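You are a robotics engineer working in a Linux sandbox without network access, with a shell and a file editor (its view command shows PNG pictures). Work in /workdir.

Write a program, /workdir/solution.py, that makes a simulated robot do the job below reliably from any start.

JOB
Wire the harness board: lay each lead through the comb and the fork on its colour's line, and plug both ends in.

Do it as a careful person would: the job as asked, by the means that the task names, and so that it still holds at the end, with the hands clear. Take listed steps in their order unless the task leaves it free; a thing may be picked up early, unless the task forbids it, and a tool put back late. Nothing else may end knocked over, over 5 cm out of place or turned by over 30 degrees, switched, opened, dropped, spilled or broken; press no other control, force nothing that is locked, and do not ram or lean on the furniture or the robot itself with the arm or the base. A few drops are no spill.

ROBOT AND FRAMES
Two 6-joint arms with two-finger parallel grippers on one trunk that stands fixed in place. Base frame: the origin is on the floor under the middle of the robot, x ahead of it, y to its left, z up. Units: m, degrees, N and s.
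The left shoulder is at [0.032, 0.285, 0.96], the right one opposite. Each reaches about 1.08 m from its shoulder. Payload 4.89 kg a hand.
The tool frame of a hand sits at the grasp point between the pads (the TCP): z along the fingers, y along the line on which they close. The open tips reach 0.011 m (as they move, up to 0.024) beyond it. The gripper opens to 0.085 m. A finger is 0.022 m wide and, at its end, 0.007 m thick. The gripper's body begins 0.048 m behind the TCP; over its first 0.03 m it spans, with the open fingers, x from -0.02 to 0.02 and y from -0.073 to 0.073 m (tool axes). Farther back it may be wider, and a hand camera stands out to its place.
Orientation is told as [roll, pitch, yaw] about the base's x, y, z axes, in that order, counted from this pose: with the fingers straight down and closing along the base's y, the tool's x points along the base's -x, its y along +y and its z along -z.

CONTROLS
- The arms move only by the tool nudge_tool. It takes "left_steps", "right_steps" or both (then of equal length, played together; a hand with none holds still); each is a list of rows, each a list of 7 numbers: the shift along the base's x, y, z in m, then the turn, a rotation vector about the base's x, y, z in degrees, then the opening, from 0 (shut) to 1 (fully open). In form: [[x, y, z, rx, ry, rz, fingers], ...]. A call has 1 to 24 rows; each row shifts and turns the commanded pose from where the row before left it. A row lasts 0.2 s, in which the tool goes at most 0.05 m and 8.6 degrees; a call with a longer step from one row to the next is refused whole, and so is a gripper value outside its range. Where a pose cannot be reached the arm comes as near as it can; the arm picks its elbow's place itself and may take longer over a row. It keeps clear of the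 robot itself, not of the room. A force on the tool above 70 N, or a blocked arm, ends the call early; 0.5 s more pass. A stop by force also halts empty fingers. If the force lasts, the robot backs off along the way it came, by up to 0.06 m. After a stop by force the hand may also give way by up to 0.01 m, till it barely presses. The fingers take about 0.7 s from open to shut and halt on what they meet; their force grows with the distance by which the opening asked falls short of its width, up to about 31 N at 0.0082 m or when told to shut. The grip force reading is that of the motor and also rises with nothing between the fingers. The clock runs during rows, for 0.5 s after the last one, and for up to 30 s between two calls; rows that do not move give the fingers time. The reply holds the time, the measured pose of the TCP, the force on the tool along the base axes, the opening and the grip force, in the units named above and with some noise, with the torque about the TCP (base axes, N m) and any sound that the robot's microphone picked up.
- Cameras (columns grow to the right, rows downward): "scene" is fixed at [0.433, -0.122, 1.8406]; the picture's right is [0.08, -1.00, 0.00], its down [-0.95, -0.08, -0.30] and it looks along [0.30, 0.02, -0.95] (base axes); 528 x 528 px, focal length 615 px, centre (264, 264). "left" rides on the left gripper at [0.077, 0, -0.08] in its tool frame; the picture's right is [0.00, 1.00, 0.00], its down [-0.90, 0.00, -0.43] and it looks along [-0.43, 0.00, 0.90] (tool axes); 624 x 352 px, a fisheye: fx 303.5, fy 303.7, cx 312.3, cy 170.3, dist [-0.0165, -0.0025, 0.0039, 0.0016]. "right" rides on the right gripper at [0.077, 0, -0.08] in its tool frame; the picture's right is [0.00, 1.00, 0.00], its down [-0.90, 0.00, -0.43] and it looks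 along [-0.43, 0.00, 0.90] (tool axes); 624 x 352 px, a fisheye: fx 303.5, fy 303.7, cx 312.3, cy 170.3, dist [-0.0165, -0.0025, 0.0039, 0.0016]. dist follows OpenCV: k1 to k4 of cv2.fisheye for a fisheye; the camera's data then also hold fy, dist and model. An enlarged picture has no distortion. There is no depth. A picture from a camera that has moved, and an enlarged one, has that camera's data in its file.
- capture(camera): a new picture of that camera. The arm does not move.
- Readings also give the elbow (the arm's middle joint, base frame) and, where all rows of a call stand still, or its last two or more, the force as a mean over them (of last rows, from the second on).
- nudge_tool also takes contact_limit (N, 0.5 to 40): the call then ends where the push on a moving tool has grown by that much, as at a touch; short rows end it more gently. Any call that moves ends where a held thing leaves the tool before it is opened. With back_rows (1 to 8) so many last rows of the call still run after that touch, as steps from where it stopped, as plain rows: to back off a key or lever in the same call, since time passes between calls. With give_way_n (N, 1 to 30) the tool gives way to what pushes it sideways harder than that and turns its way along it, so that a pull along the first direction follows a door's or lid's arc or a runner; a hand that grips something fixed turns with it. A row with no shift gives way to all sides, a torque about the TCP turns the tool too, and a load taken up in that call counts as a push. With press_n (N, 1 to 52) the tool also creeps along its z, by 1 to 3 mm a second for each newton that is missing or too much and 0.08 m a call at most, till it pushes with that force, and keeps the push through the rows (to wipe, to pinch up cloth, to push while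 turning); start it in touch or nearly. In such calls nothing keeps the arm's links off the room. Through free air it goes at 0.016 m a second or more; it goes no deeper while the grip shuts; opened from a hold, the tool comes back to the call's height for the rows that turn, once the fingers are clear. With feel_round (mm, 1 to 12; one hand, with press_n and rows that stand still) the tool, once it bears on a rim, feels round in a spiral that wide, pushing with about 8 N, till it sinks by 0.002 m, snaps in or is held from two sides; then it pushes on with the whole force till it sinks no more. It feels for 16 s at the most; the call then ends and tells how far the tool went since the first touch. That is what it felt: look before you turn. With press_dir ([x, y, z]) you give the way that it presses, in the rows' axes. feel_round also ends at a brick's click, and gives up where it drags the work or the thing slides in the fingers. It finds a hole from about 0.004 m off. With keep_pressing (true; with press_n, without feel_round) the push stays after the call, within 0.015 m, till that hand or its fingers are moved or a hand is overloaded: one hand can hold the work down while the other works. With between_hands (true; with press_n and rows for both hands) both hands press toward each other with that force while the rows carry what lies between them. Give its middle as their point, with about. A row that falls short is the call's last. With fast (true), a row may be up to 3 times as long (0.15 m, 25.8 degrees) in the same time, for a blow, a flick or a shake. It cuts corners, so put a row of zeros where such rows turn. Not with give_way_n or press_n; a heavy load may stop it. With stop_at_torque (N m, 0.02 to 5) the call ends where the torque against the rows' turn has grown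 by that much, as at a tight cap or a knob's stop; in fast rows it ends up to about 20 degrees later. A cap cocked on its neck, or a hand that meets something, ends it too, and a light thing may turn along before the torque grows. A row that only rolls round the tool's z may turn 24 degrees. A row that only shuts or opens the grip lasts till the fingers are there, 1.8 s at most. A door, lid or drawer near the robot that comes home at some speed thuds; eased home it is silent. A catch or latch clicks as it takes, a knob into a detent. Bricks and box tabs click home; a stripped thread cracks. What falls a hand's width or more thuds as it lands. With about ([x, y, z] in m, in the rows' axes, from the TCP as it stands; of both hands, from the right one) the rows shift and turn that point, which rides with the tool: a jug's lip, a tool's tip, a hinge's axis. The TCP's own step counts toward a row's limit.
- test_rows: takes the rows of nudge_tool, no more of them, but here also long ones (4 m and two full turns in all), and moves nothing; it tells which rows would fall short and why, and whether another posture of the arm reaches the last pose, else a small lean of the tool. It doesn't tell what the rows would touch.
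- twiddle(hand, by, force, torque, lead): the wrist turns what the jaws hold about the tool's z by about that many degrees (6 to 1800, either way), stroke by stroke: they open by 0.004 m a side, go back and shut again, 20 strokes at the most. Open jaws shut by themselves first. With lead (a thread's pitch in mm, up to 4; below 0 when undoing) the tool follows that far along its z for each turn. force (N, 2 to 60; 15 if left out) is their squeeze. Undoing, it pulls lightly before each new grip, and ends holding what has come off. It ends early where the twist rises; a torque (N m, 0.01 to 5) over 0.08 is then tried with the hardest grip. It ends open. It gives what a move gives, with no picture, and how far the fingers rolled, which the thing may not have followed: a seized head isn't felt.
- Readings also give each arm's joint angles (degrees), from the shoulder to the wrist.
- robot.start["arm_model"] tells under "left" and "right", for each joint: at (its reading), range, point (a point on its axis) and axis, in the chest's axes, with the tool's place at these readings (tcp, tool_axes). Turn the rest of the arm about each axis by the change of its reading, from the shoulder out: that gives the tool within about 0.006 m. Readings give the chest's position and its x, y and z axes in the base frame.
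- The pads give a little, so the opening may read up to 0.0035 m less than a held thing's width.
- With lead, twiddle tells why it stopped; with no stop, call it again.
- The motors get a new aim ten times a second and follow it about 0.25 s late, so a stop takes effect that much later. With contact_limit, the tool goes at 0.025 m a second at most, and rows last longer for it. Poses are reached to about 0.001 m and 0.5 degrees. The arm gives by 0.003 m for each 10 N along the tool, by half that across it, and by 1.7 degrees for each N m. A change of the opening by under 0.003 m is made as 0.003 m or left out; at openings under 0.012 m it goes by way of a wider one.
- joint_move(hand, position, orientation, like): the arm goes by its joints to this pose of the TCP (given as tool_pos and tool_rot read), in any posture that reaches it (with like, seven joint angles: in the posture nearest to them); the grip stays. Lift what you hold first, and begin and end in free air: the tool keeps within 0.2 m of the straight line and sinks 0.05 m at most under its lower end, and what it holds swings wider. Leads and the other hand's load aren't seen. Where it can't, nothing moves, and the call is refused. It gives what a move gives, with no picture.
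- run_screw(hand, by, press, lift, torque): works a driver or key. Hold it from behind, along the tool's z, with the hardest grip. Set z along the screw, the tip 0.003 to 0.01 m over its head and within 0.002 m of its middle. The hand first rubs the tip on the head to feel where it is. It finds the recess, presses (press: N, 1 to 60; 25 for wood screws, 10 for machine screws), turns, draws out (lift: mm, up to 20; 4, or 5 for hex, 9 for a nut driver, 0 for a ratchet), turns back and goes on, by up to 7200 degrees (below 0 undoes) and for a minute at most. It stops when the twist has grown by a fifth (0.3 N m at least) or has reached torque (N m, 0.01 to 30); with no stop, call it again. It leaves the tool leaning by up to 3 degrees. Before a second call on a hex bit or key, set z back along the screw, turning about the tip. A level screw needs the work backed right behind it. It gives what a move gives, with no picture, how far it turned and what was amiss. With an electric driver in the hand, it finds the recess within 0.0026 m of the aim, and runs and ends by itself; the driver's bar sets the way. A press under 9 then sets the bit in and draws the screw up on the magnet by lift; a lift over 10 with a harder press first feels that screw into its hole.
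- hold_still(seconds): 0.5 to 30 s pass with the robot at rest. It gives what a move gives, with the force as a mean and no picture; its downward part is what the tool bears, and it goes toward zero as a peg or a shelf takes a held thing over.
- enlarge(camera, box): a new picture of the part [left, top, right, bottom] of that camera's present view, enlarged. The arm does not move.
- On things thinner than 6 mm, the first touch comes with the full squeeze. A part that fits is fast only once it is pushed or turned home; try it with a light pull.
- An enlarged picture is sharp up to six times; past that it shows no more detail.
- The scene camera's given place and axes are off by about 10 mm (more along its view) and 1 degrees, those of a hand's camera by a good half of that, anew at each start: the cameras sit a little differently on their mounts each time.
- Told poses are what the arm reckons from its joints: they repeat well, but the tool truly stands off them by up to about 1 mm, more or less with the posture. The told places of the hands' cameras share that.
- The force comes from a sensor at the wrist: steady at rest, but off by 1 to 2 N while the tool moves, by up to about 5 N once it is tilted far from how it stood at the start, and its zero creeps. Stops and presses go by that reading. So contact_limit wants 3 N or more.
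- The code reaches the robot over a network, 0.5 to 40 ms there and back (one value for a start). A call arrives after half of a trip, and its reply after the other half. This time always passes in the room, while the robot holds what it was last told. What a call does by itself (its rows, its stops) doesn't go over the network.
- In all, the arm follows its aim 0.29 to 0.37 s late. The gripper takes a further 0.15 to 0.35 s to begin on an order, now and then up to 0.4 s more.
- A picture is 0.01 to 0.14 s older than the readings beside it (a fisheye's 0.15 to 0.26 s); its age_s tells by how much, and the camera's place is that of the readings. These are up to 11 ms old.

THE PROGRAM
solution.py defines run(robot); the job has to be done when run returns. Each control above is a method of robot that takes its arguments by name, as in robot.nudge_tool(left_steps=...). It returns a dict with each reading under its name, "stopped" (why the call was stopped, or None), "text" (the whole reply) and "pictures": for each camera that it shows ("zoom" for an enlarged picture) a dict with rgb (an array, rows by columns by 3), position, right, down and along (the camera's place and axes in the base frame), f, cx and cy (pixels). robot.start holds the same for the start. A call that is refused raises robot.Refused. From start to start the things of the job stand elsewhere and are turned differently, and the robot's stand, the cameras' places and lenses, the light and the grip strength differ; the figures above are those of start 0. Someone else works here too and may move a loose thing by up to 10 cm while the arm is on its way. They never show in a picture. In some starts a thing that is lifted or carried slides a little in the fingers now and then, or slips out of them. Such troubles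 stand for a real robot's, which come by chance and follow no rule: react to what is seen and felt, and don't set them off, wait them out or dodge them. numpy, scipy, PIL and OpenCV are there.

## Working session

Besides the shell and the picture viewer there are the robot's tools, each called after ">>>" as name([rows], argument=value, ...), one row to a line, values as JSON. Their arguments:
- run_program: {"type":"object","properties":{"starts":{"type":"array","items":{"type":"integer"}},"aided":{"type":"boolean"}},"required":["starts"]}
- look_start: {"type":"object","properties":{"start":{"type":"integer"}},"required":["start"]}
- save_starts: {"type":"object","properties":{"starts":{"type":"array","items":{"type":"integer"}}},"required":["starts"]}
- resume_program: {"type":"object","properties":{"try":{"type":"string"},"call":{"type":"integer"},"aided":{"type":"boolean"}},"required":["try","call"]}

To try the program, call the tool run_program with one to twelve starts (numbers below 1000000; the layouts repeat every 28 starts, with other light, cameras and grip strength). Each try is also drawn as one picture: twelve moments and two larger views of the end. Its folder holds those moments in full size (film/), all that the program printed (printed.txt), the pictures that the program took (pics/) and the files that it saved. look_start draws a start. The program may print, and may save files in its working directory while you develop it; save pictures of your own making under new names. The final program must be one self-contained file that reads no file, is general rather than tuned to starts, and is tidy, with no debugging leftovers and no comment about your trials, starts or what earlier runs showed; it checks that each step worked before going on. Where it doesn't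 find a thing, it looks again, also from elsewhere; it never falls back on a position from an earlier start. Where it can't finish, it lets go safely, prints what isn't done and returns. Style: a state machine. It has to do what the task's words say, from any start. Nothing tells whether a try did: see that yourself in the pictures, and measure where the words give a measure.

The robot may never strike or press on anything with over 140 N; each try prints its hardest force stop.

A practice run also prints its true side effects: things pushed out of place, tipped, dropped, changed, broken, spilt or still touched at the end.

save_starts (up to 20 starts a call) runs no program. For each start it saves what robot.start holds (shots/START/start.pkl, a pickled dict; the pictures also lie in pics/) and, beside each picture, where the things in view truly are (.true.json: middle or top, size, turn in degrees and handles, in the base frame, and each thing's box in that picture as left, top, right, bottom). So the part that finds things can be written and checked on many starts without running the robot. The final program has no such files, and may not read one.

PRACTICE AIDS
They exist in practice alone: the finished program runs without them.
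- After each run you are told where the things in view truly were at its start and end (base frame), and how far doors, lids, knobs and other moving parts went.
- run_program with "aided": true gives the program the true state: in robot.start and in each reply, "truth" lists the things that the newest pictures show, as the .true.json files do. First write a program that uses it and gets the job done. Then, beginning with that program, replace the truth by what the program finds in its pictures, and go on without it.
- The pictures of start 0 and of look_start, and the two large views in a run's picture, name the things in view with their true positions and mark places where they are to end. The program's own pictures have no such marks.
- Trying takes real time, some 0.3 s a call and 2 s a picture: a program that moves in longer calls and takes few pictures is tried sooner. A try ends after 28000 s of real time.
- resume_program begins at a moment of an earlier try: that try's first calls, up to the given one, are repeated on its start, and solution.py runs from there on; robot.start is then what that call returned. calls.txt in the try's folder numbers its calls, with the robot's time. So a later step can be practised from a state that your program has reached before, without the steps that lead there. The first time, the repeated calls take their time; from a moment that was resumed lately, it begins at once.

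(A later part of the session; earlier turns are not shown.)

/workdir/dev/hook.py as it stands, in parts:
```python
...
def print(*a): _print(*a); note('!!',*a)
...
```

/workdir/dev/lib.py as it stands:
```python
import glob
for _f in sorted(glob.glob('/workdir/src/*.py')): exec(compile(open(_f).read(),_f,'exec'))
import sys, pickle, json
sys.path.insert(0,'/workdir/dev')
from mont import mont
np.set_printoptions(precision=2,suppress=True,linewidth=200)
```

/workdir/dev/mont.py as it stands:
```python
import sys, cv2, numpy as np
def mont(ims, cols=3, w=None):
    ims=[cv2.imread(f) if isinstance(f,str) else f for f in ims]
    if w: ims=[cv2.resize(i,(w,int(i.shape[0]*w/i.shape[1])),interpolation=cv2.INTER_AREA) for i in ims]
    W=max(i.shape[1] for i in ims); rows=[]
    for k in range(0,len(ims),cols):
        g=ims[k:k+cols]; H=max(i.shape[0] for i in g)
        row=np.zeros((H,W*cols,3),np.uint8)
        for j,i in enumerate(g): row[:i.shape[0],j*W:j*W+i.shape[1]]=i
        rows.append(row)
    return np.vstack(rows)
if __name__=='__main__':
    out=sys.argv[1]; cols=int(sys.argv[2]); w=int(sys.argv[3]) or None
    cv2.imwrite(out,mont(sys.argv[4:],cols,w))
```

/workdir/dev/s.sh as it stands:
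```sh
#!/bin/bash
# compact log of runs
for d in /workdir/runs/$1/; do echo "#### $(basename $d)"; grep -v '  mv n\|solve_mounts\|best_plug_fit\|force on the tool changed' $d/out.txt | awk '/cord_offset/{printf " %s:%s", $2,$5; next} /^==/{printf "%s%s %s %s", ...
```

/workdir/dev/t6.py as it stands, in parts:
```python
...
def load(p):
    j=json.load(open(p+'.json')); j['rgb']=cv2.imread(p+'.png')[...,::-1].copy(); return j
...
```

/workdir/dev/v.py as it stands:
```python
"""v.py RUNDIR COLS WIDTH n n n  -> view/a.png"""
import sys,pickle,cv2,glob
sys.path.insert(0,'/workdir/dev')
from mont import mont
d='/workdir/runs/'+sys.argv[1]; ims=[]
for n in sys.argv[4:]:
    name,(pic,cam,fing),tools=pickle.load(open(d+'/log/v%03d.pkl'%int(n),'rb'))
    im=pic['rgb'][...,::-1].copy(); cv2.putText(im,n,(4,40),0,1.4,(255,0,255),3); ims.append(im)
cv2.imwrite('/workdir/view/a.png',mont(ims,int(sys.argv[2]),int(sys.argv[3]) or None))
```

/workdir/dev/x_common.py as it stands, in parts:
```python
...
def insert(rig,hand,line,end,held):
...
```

View /workdir/view/a.png

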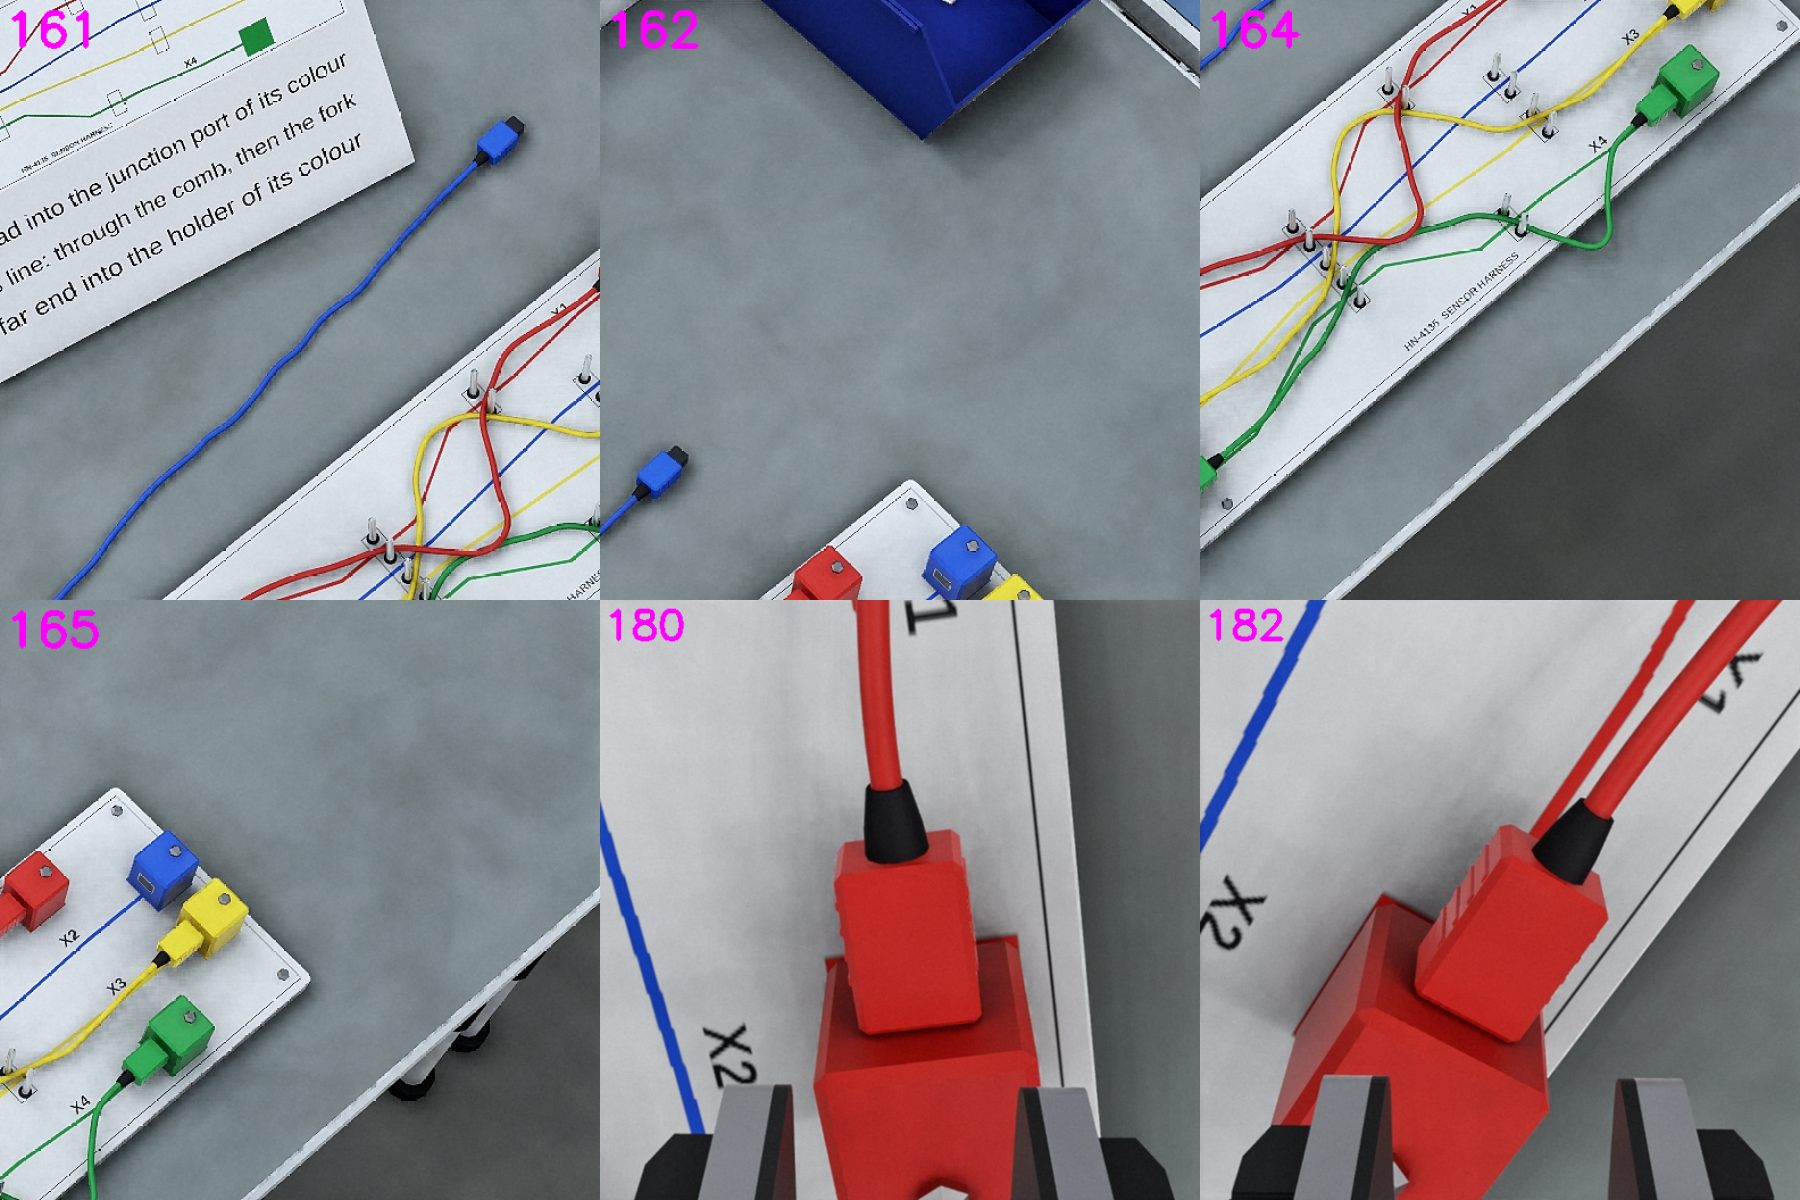

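```bash
cd /workdir && grep -h -A2 "snap" runs/018_*/out.txt | grep "mv n" | awk 'NR%2==0' | sed 's/.*mv //' | cut -c1-110 | awk '{print}' | head -80; grep -n -B3 -A12 "n155" runs/018_start5/out.txt | cut -c1-200 | head -50
```

```text
n36 l [-59.  236.7  37.6] err [-0.2  2.2 -0.8] F [-1.2  6.6 -0.8] gap 17.9 r [  26.7 -159.7  266.4] err [-0.3 
n59 r [ -67.4 -174.6   36.9] err [ 0.4 -2.2 -0.7] F [-0.1 -9.  -3.1] gap 17.9
n84 l [-18.8 237.5  42.8] err [ 0.2  2.1 -0.2] F [-3.5  4.2  1.1] gap 17.9 r [  13.  -216.6  325. ] err [-0.2 
n105 r [ -22.6 -247.4   38.3] err [ 0.2 -2.2 -0.4] F [-1.1 -3.5 -1.5] gap 17.9
n130 l [ 61.3 236.6  38.1] err [ 0.1  2.2 -0.9] F [-3.6  4.5 -1. ] gap 17.9 r [ -25.5 -158.1  265.3] err [-0.1
n155 r [  68.4 -173.8   39. ] err [ 0.3 -2.2 -0.6] F [-0.3 -4.5 -1.8] gap 17.9
n71 l [-59.  237.3  37.8] err [ 0.   2.1 -1.1] F [ 0.2  5.  -1.7] gap 17.9 r [  26.2 -160.2  265.7] err [-0.4 
n111 r [ -67.7 -174.6   36.4] err [ 0.2 -2.4 -1. ] F [-2.  -7.9 -2. ] gap 17.9
n146 l [-18.8 236.8  38.5] err [ 0.2  1.9 -0.9] F [-1.3  5.4 -1.6] gap 17.9 r [  13.6 -215.6  325.4] err [0.3 
n167 r [ -22.8 -248.7   37.2] err [ 0.4 -2.2 -1.4] F [-0.8 -6.5 -5. ] gap 17.9
n221 l [ 61.5 236.1  38. ] err [ 0.1  2.2 -0.4] F [-2.9  5.   1.1] gap 17.9 r [ -27.  -159.5  266.6] err [ 0.2
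n246 r [  68.1 -172.8   37.9] err [ 0.3 -2.3 -1. ] F [-2.1 -3.6 -1.4] gap 17.9
n291 l [ 21.4 236.5  39.7] err [ 0.2  2.  -1.1] F [-1.1  3.9 -2.2] gap 17.9 r [ -14.3 -215.4  324.9] err [-0.8
n331 r [  23.3 -247.3   38.2] err [ 0.4 -2.  -0.4] F [ 0.7 -5.1 -0.2] gap 17.9
n56 l [-60.  236.4  38.7] err [-0.2  2.6 -0.5] F [-0.1  1.9  0.5] gap 18.1 r [  25.3 -159.9  265.3] err [-0.5 
n79 r [ -68.3 -171.    38.2] err [ 0.1 -2.7  0.1] F [-2.7 -3.3  1.9] gap 18.1
n152 l [ 19.9 237.   38.1] err [ 0.1  2.6 -0.2] F [-0.3  3.8  0.3] gap 18.1 r [ -14.2 -215.   323.4] err [-0.2
n177 r [  22.2 -248.    38. ] err [-0.2 -2.4 -0.6] F [-0.4 -3.   0.1] gap 18.1
n202 l [ 60.4 237.   38.8] err [ 0.6  2.7 -0.6] F [-0.3  2.7 -1.7] gap 18.1 r [ -27.7 -159.9  266.5] err [-0.2
n227 r [  67.6 -171.1   38.2] err [ 0.1 -2.7 -0.4] F [-2.4 -4.2 -0.6] gap 18.1
n262 l [-19.8 237.   38.9] err [ 0.1  2.6 -0.6] F [-0.8  3.2  0.2] gap 18.1 r [  12.8 -216.7  324.6] err [ 0. 
n283 r [ -23.6 -248.6   38.4] err [ 0.2 -2.2 -0.6] F [-1.9 -3.6 -0.6] gap 18.1
n56 l [-58.9 235.7  38. ] err [ 0.1  2.3 -0.4] F [ 0.5  4.1 -1.5] gap 18.2 r [  26.4 -159.8  266.4] err [-0.2 
n81 r [ -67.9 -172.3   39. ] err [-0.  -2.5 -0.4] F [-0.9 -4.3 -0.2] gap 18.2
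n135 l [-19.1 236.1  38.6] err [ 0.2  2.4 -0.5] F [ 0.5  5.  -1.3] gap 18.2 r [  13.4 -217.7  324.8] err [-0.2
n156 r [ -22.8 -247.3   38.4] err [ 0.2 -2.6 -0.7] F [-1.2 -3.6  0. ] gap 18.2
n181 l [ 60.9 236.5  38.6] err [-0.   2.5 -0.3] F [-1.5  2.4 -0.1] gap 18.2 r [ -26.1 -159.6  267.1] err [0.1 
n206 r [  68.2 -172.3   38.3] err [ 0.3 -2.3 -0.7] F [-2.2 -3.  -0.4] gap 18.2
n251 l [ 21.  235.9  38.8] err [ 0.   2.6 -0.3] F [-0.1  2.7 -0.6] gap 18.2 r [ -13.6 -217.8  325.4] err [ 0.3
n276 r [  23.  -248.3   38.5] err [ 0.3 -2.7 -0.3] F [ 0.6 -2.7  0.5] gap 18.2
n46 l [-59.5 237.1  37. ] err [ 0.2  2.5 -0.5] F [ 1.1  4.  -1.2] gap 17.9 r [  26.5 -158.6  267.3] err [-0.4 
n69 r [ -68.  -174.4   39.1] err [ 0.2 -2.2 -0.4] F [ 1.3 -6.2 -1.2] gap 17.9
n113 l [-19.9 236.6  38.3] err [-0.2  2.  -0.7] F [-2.6  4.5  0.1] gap 17.9 r [  12.4 -216.4  323.1] err [-1.1
n134 r [ -23.2 -247.5   37.3] err [-0.2 -2.  -0.5] F [ 0.9 -4.9 -1.6] gap 17.9
n224 l [ 20.6 236.7  37.8] err [ 0.2  2.3 -0.7] F [-1.3  4.2 -1.9] gap 17.9 r [ -12.3 -215.3  325.4] err [-0.1
n249 r [  22.9 -247.    39.3] err [-0.1 -2.2 -0.5] F [-1.7 -2.9 -1.1] gap 17.9
n36 l [-60.1 237.6  37.7] err [-0.2  2.7 -0.3] F [ 0.8  4.7 -0.2] gap 18.0 r [  25.8 -160.6  266.1] err [-0.2 
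n59 r [ -68.8 -172.6   38.1] err [-0.2 -2.2 -0.2] F [ 0.4 -2.   0.8] gap 18.0
n94 l [-19.9 236.3  38.6] err [-0.1  2.6 -0.2] F [-0.5  4.2  0.6] gap 18.0 r [  11.7 -217.   324.7] err [-0.3 
n115 r [ -23.9 -247.1   37.8] err [ 0.1 -2.4 -0.6] F [-0.4 -3.5  0.5] gap 18.0
n150 l [ 19.7 237.   38.7] err [-0.4  2.4 -0.1] F [-2.   2.9  2.1] gap 18.0 r [ -14.8 -217.3  325.9] err [-0.5
n173 r [  21.9 -249.2   39.3] err [-0.2 -2.1 -0.7] F [-0.3 -4.   1.1] gap 18.0
n218 l [ 59.9 236.1  39.7] err [-0.1  2.5  0.4] F [-1.4  3.1  2.9] gap 18.0 r [ -26.9 -159.9  266.2] err [-0.3
n243 r [  67.3 -172.4   37.4] err [ 0.2 -2.4 -0.3] F [-2. -4.  0.] gap 18.0
n36 l [-60.6 238.   38. ] err [ 0.1  2.5 -0.8] F [-1.9  4.9 -1.7] gap 17.9 r [  26.2 -159.5  266.9] err [ 0.4 
n59 r [ -68.3 -172.5   38.1] err [ 0.3 -2.5 -0.7] F [-0.2 -3.6  1.2] gap 17.9
n84 l [-20.6 237.5  38.4] err [ 0.3  2.7 -0.4] F [ 1.4  3.2 -1.1] gap 17.9 r [  12.2 -221.2  329.9] err [-0.2 
n105 r [ -23.7 -253.2   41.1] err [-0.1 -2.5 -0.4] F [-0.2 -3.7 -0.4] gap 17.9
n130 l [ 59.1 239.1  38.6] err [-0.3  2.5 -0.2] F [-0.3  4.4 -0.1] gap 17.9 r [ -26.8 -159.1  266.5] err [ 0.1
n155 r [  67.4 -173.7   38.1] err [-0.2 -2.6 -0.4] F [-3.1 -2.2  0.3] gap 17.9
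n197 r [  67.5 -174.5   39.9] err [ 0.4 -2.5 -0.4] F [-1.  -3.2 -0.8] gap 17.9
n272 l [ 19.4 237.4  38.1] err [-0.   2.3 -0.7] F [-2.1  4.3 -0.9] gap 17.9 r [ -13.4 -217.3  323.5] err [ 0.4
n403 r [  23.1 -248.1   37.9] err [ 0.3 -2.5 -0.4] F [-0.6 -3.4  0.8] gap 17.9
n46 l [-58.8 236.5  38.4] err [ 0.1  2.6 -0.2] F [0.2 3.1 0.1] gap 17.9 r [  26.4 -159.1  264.9] err [-0.1  0.
n69 r [ -67.8 -170.9   36.8] err [-0.1 -2.3 -0.4] F [-2.2 -4.  -0.1] gap 17.9
n113 l [-19.1 236.6  38.5] err [-0.1  2.4 -0.5] F [0.5 3.1 0. ] gap 17.9 r [  13.8 -218.   322.7] err [ 0.  -0
n134 r [ -22.8 -247.5   37. ] err [-0.  -2.  -0.2] F [-1.6 -3.1  0.4] gap 17.9
n188 l [ 61.5 236.   39.3] err [ 0.4  2.4 -0.7] F [-2.   3.9  0.1] gap 17.9 r [ -27.4 -160.   265.4] err [-0.7
n213 r [  68.  -172.1   37.3] err [-0.2 -2.5 -0.1] F [-4.2 -3.4  0.7] gap 17.9
n258 l [ 21.2 237.9  42.2] err [0.4 2.2 0. ] F [-0.8  3.4  2.2] gap 17.9 r [ -13.6 -216.2  326.9] err [-0.2 -0
n319 r [  23.2 -246.7   40.8] err [ 0.1 -2.7 -0.5] F [-2.  -4.  -0.3] gap 17.9
n46 l [-60.1 237.5  38.8] err [ 0.4  2.4 -0.1] F [0.1 4.4 1.2] gap 17.9 r [  24.7 -159.3  267.2] err [-0.8 -0.
n69 r [ -69.1 -172.5   37.8] err [ 0.  -2.6 -0.4] F [-0.6 -4.9  0.1] gap 17.9
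n104 l [-20.1 237.   38.8] err [ 0.4  2.4 -0.2] F [ 0.1  3.6 -0.1] gap 17.9 r [  11.8 -217.1  324.7] err [-0.3
n125 r [ -23.9 -247.8   37.3] err [ 0.1 -2.2 -0.4] F [ 0.3 -3.9  0.1] gap 17.9
n170 l [ 60.  237.   38.6] err [ 0.2  2.4 -0.5] F [-3.   2.6  0.1] gap 17.9 r [ -27.  -159.6  267. ] err [ 0.2
n195 r [  67.4 -173.3   39. ] err [ 0.6 -2.8 -0.1] F [-0.5 -6.7  0. ] gap 17.9
n268 l [ 19.8 236.5  43.3] err [-0.1  2.5 -0.5] F [-0.9  5.3 -1. ] gap 17.9 r [ -14.6 -213.4  328. ] err [-0.4
n293 r [  22.1 -246.8   41.7] err [ 0.1 -2.1 -0.2] F [-1.4 -4.6  1.6] gap 17.9
n46 l [-60.3 236.9  37.5] err [ 0.2  2.1 -0.6] F [-1.   3.6 -1.3] gap 18.0 r [  25.  -157.9  265.8] err [-0.7 
n69 r [ -68.8 -171.9   37.9] err [-0.4 -2.1 -0.9] F [-1.6 -4.8 -0.9] gap 18.0
n113 l [-20.1 237.1  39.1] err [ 0.2  2.3 -0.7] F [-2.1  3.2 -0.7] gap 18.0 r [  12.7 -217.3  325.7] err [ 0.4
n134 r [ -23.6 -248.7   38.4] err [ 0.3 -2.5 -0.9] F [ 1.7 -6.5 -2.9] gap 18.0
n159 l [ 59.7 237.   38.1] err [ 0.   1.9 -0.7] F [-0.4  3.  -2.2] gap 18.0 r [ -29.4 -163.2  272. ] err [-0.5
n222 r [  67.4 -177.1   42.3] err [ 0.2 -2.3 -0.1] F [-1.7 -2.9  1.2] gap 18.0
n267 l [ 19.9 237.   38. ] err [ 0.3  2.1 -0.8] F [-1.9  4.3  0.1] gap 18.0 r [ -13.4 -214.3  325.8] err [0.2 
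n292 r [  22.1 -247.9   38.4] err [ 0.  -2.1 -0.3] F [-2.4 -3.8 -2.2] gap 18.0
174-       mv n153 r [  67.9 -160.    38.7] err [0.3 0.3 0.2] F [ 0.3 -0.1 -0.1] gap 17.9
175-     n154 stopped in row 14 (right hand): the force on the tool changed by as much as was asked; the | snap
176-       mv n154 r [  67.2 -174.1   38.6] err [-0.4 13.2  0.1] F [ 0.2  1.8 -0.6] gap 17.9
177:       mv n155 r [  67.4 -173.7   38.1] err [-0.2 -2.6 -0.4] F [-3.1 -2.2  0.3] gap 17.9
178-     n156  | pop
179-       mv n156 r [  67.9 -150.    38.6] err [ 0.3 -0.7  0.1] F [ 0.4 -0.1  0. ] gap 17.9
180-!! red: a plug has been pulled out
181-== n156 t201 recover red
182-       mv n157 r [  69.3 -155.8   41.7] err [ 0.   0.2 -0.2] F [ 0.3  0.3 -0.2] gap 17.9
183-       mv n158 r [  69.7 -155.7   25.5] err [0.4 0.2 1.1] F [-0.1  0.2  2.1] gap 17.9
184-       mv n159 r [  69.6 -155.6   24.6] err [-0.1  0.1 -0.9] F [0.2 0.3 0.3] gap 42.0
185-       mv n160 r [  69.9 -155.5   84.6] err [ 0.3  0.2 -0.4] F [0.7 0.5 0. ] gap 42.0
186-== n160 t206 survey red
187-       mv n161 l [-398.6  549.4  299.7] err [-0.  -1.   0.4] F [0.7 0.4 0.1] gap 24.1 r [-400.6 -450.4  298.4] err [-1.  -0.8 -0.9] F [ 0.5  0.3 -0.3] gap 24.8
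188-   bench {'red': ([[95, -157, -90]], 0.0), 'blue': ([[202, 274, 96], [251, -286, -93]], 0.0)}
189-== n167 t210 look red
```

```bash
cd /workdir && python3 - <<'E'
import sys; sys.path.insert(0,'dev')
from lib import *
import glob
for s in range(30):
    try: st=pickle.load(open(f'shots/{s}/start.pkl','rb'))
    except Exception as e: print(s,e); continue
    p=st['pictures']['scene']; print(s,np.array(p['position']),np.array(p['right']),np.array(p['along']),p['rgb'].shape,round(p['f']))
name,(pic,cam,f),tools=pickle.load(open('runs/018_start1/log/v161.pkl','rb')); print(pic['rgb'].shape,pic['f'])
E
```

```text
0 [ 0.43 -0.12  1.84] [ 0.08 -1.    0.  ] [ 0.3   0.02 -0.95] (528, 528, 3) 615
1 [0.46 0.28 2.12] [-0.64 -0.77  0.  ] [ 0.25 -0.21 -0.94] (528, 528, 3) 725
2 [0.62 0.14 1.84] [-0.53 -0.84  0.  ] [ 0.17 -0.11 -0.98] (528, 528, 3) 588
3 [ 0.5  -0.64  1.58] [ 0.76 -0.65  0.  ] [ 0.41  0.48 -0.77] (528, 528, 3) 691
4 [0.46 0.24 1.78] [-0.49 -0.87  0.  ] [ 0.34 -0.19 -0.92] (528, 528, 3) 640
5 [0.46 0.04 2.18] [-0.1 -1.   0. ] [ 0.21 -0.02 -0.98] (528, 528, 3) 725
6 [ 0.55 -0.25  1.75] [ 0.56 -0.83  0.  ] [ 0.29  0.2  -0.94] (528, 528, 3) 623
7 [ 0.51 -0.09  1.8 ] [-0. -1.  0.] [ 0.27 -0.   -0.96] (528, 528, 3) 615
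8 [0.5  0.21 1.75] [-0.66 -0.75  0.  ] [ 0.29 -0.26 -0.92] (528, 528, 3) 579
9 [ 0.61 -0.05  1.82] [-0.03 -1.    0.  ] [ 0.17 -0.   -0.99] (528, 528, 3) 564
10 [ 0.55 -0.05  1.85] [ 0.11 -0.99  0.  ] [ 0.25  0.03 -0.97] (528, 528, 3) 575
11 [ 0.53 -0.18  1.77] [ 0.56 -0.83  0.  ] [ 0.26  0.18 -0.95] (528, 528, 3) 603
12 [0.57 0.12 1.78] [-0.23 -0.97  0.  ] [ 0.22 -0.05 -0.97] (528, 528, 3) 512
13 [0.58 0.22 1.79] [-0.71 -0.71  0.  ] [ 0.2  -0.2  -0.96] (528, 528, 3) 614
14 [0.55 0.09 1.81] [-0.14 -0.99  0.  ] [ 0.19 -0.03 -0.98] (528, 528, 3) 579
15 [ 0.59 -0.14  1.79] [ 0.56 -0.83  0.  ] [ 0.19  0.13 -0.97] (528, 528, 3) 578
16 [ 0.51 -0.09  1.79] [ 0.24 -0.97  0.  ] [ 0.25  0.06 -0.97] (528, 528, 3) 559
17 [ 0.54 -0.18  1.84] [ 0.41 -0.91  0.  ] [ 0.23  0.1  -0.97] (528, 528, 3) 608
18 [ 0.6  -0.24  1.82] [ 0.47 -0.88  0.  ] [ 0.18  0.1  -0.98] (528, 528, 3) 590
19 [ 0.69 -0.56  1.64] [ 0.94 -0.35  0.  ] [ 0.18  0.47 -0.86] (528, 528, 3) 701
20 [ 0.57 -0.02  1.82] [ 0.39 -0.92  0.  ] [ 0.2   0.09 -0.98] (528, 528, 3) 573
21 [ 0.43 -0.05  1.79] [ 0.02 -1.    0.  ] [ 0.3   0.01 -0.95] (528, 528, 3) 586
22 [ 0.53 -0.54  1.64] [ 0.83 -0.56  0.  ] [ 0.34  0.5  -0.8 ] (528, 528, 3) 695
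23 [ 0.58 -0.19  1.93] [ 0.57 -0.82  0.  ] [ 0.16  0.11 -0.98] (528, 528, 3) 688
24 [ 0.67 -0.09  1.81] [ 0.1  -0.99  0.  ] [ 0.11  0.01 -0.99] (528, 528, 3) 551
25 [ 0.59 -0.04  1.81] [ 0. -1.  0.] [ 0.2   0.   -0.98] (528, 528, 3) 560
26 [0.5  0.25 1.78] [-0.45 -0.9   0.  ] [ 0.28 -0.14 -0.95] (528, 528, 3) 602
27 [0.59 0.06 1.84] [ 0.14 -0.99  0.  ] [ 0.17  0.02 -0.98] (528, 528, 3) 508
28 [0.37 0.09 1.81] [-0.28 -0.96  0.  ] [ 0.37 -0.11 -0.92] (528, 528, 3) 600
29 [ 0.48 -0.01  1.8 ] [-0.07 -1.    0.  ] [ 0.24 -0.02 -0.97] (528, 528, 3) 580
(528, 528, 3) 1868.2
```

```bash
cd /workdir && bash dev/s.sh 018_start6 | tail -12; bash dev/s.sh 018_start10 | tail -12
```

```text
n137 t178 survey | n144 t182 look red | n147 t187 relocate | n154 t201 look red
n156 t204 survey | n163 t208 look red | n166 t213 relocate | n173 t227 look red | n176 t231 grasp | n180 t238 carry | n184 t246 plug_junction | n191 t255 lay_comb n194:13.2 n196:0.7 n198:2.1 | n198 t262 lay_fork n200:-6.7 n202:4.7 n204:-4.1 | n204 t268 lay_slack n207:-2.5 n207:-4.9 n209:-2.7 n209:-5.0 | n209 t274 plug_holder
n216 t284 survey | n223 t288 look blue | n226 t293 relocate | n233 t307 look blue | n236 t311 relocate | n243 t324 look blue | n246 t328 grasp | n250 t336 carry | n254 t344 plug_junction | n261 t353 lay_comb n264:5.6 n266:0.3 n268:1.2 | n268 t360 lay_fork n270:-4.4 n272:-0.3 n274:-1.7 | n274 t365 lay_slack n277:None n277:-7.5 n279:None n279:-1.2
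!! blue: the cord has come out of a slot
 | n279 t372 lay_comb n283:2.1 n285:2.6 | n285 t379 lay_fork n287:-4.2 n289:-0.1 n291:-1.1 | n291 t385 lay_slack n294:-21.6 n294:-8.1 n296:-7.2 n296:-1.2
!! blue: the cord has come out of a slot
 | n296 t391 lay_comb n300:5.8 n302:-0.4 n304:0.9 | n304 t400 lay_fork n306:-4.7 n308:-0.4 n310:-1.3 | n310 t406 lay_slack n313:-2.5 n313:-7.4 n315:-1.7 n315:-1.4 | n315 t412 plug_holder
n322 t422 survey | n329 t425 inspect n331:2.5 n331:3.8 n331:-2.3 n331:-7.3 n331:2.6 n331:0.5 n331:-2.3 n331:-0.4 n333:2.8 n333:3.1 n333:-2.0 n333:-4.1 n333:3.0 n333:-1.4 n333:-2.1 n333:-4.1
!! All four leads are wired.

end n334 t435 cpu 21

 | n90 t119 lay_comb n94:-4.9 n96:0.5 n98:-3.5 | n98 t127 lay_fork n100:-2.4 n102:-3.9 | n102 t132 lay_slack n105:-3.7 n105:3.0 n107:-2.6 n107:7.7 | n107 t137 plug_holder
n114 t147 survey | n121 t150 look yellow | n124 t156 relocate | n131 t169 look yellow | n134 t173 grasp | n138 t180 carry | n142 t188 plug_junction | n149 t198 lay_comb n152:-0.3 n154:-0.6 | n154 t203 lay_fork n156:-4.7 n158:-0.7 | n158 t208 lay_slack n161:2.6 n161:3.5 n163:2.2 n163:-1.8 | n163 t214 plug_holder
n170 t224 survey | n177 t227 look red | n180 t233 relocate | n187 t247 look red
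n189 t251 survey | n196 t255 look red | n199 t261 relocate | n206 t274 look red | n209 t278 grasp | n213 t285 carry | n217 t293 plug_junction | n224 t303 lay_comb n227:13.2 n229:1.5 n231:1.8 | n231 t309 lay_fork n233:-6.6 n235:5.7 n237:-4.4 | n237 t315 lay_slack n240:-2.9 n240:-0.9 n242:-2.8 n242:-5.2 | n242 t321 plug_holder
n249 t331 survey | n256 t335 look blue | n259 t340 relocate | n266 t354 look blue | n269 t358 relocate | n276 t372 look blue | n279 t376 grasp | n283 t383 carry | n287 t391 plug_junction | n294 t401 lay_comb n297:3.6 n299:1.7 | n299 t406 lay_fork n301:-3.7 n303:-0.3 n305:-2.3 | n305 t411 lay_slack n308:-39.6 n308:-3.3 n310:-38.2 n310:-2.6
!! blue: the cord has come out of a slot
 | n310 t418 lay_comb n314:2.1 n316:1.7 | n316 t425 lay_fork n318:-4.4 n320:-0.1 n322:-2.4 | n322 t430 lay_slack n325:-2.7 n325:-8.0 n327:-2.7 n327:-6.9 | n327 t437 plug_holder
n334 t446 survey | n341 t450 inspect n343:2.5 n343:3.7 n343:-2.5 n343:-7.3 n343:-3.1 n343:-1.8 n343:-2.5 n343:-0.4 n345:2.2 n345:2.3 n345:-3.3 n345:-5.0 n345:-3.5 n345:-3.0 n345:-3.2 n345:-5.1
!! All four leads are wired.

end n346 t459 cpu 20
```

```bash
cd /workdir && python3 dev/v.py 018_start6 3 600 277 279 294 296 313 333 && cp view/a.png view/b.png && python3 dev/v.py 018_start10 3 600 305 308 310 325 343 345
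```

```text
(no output)
```

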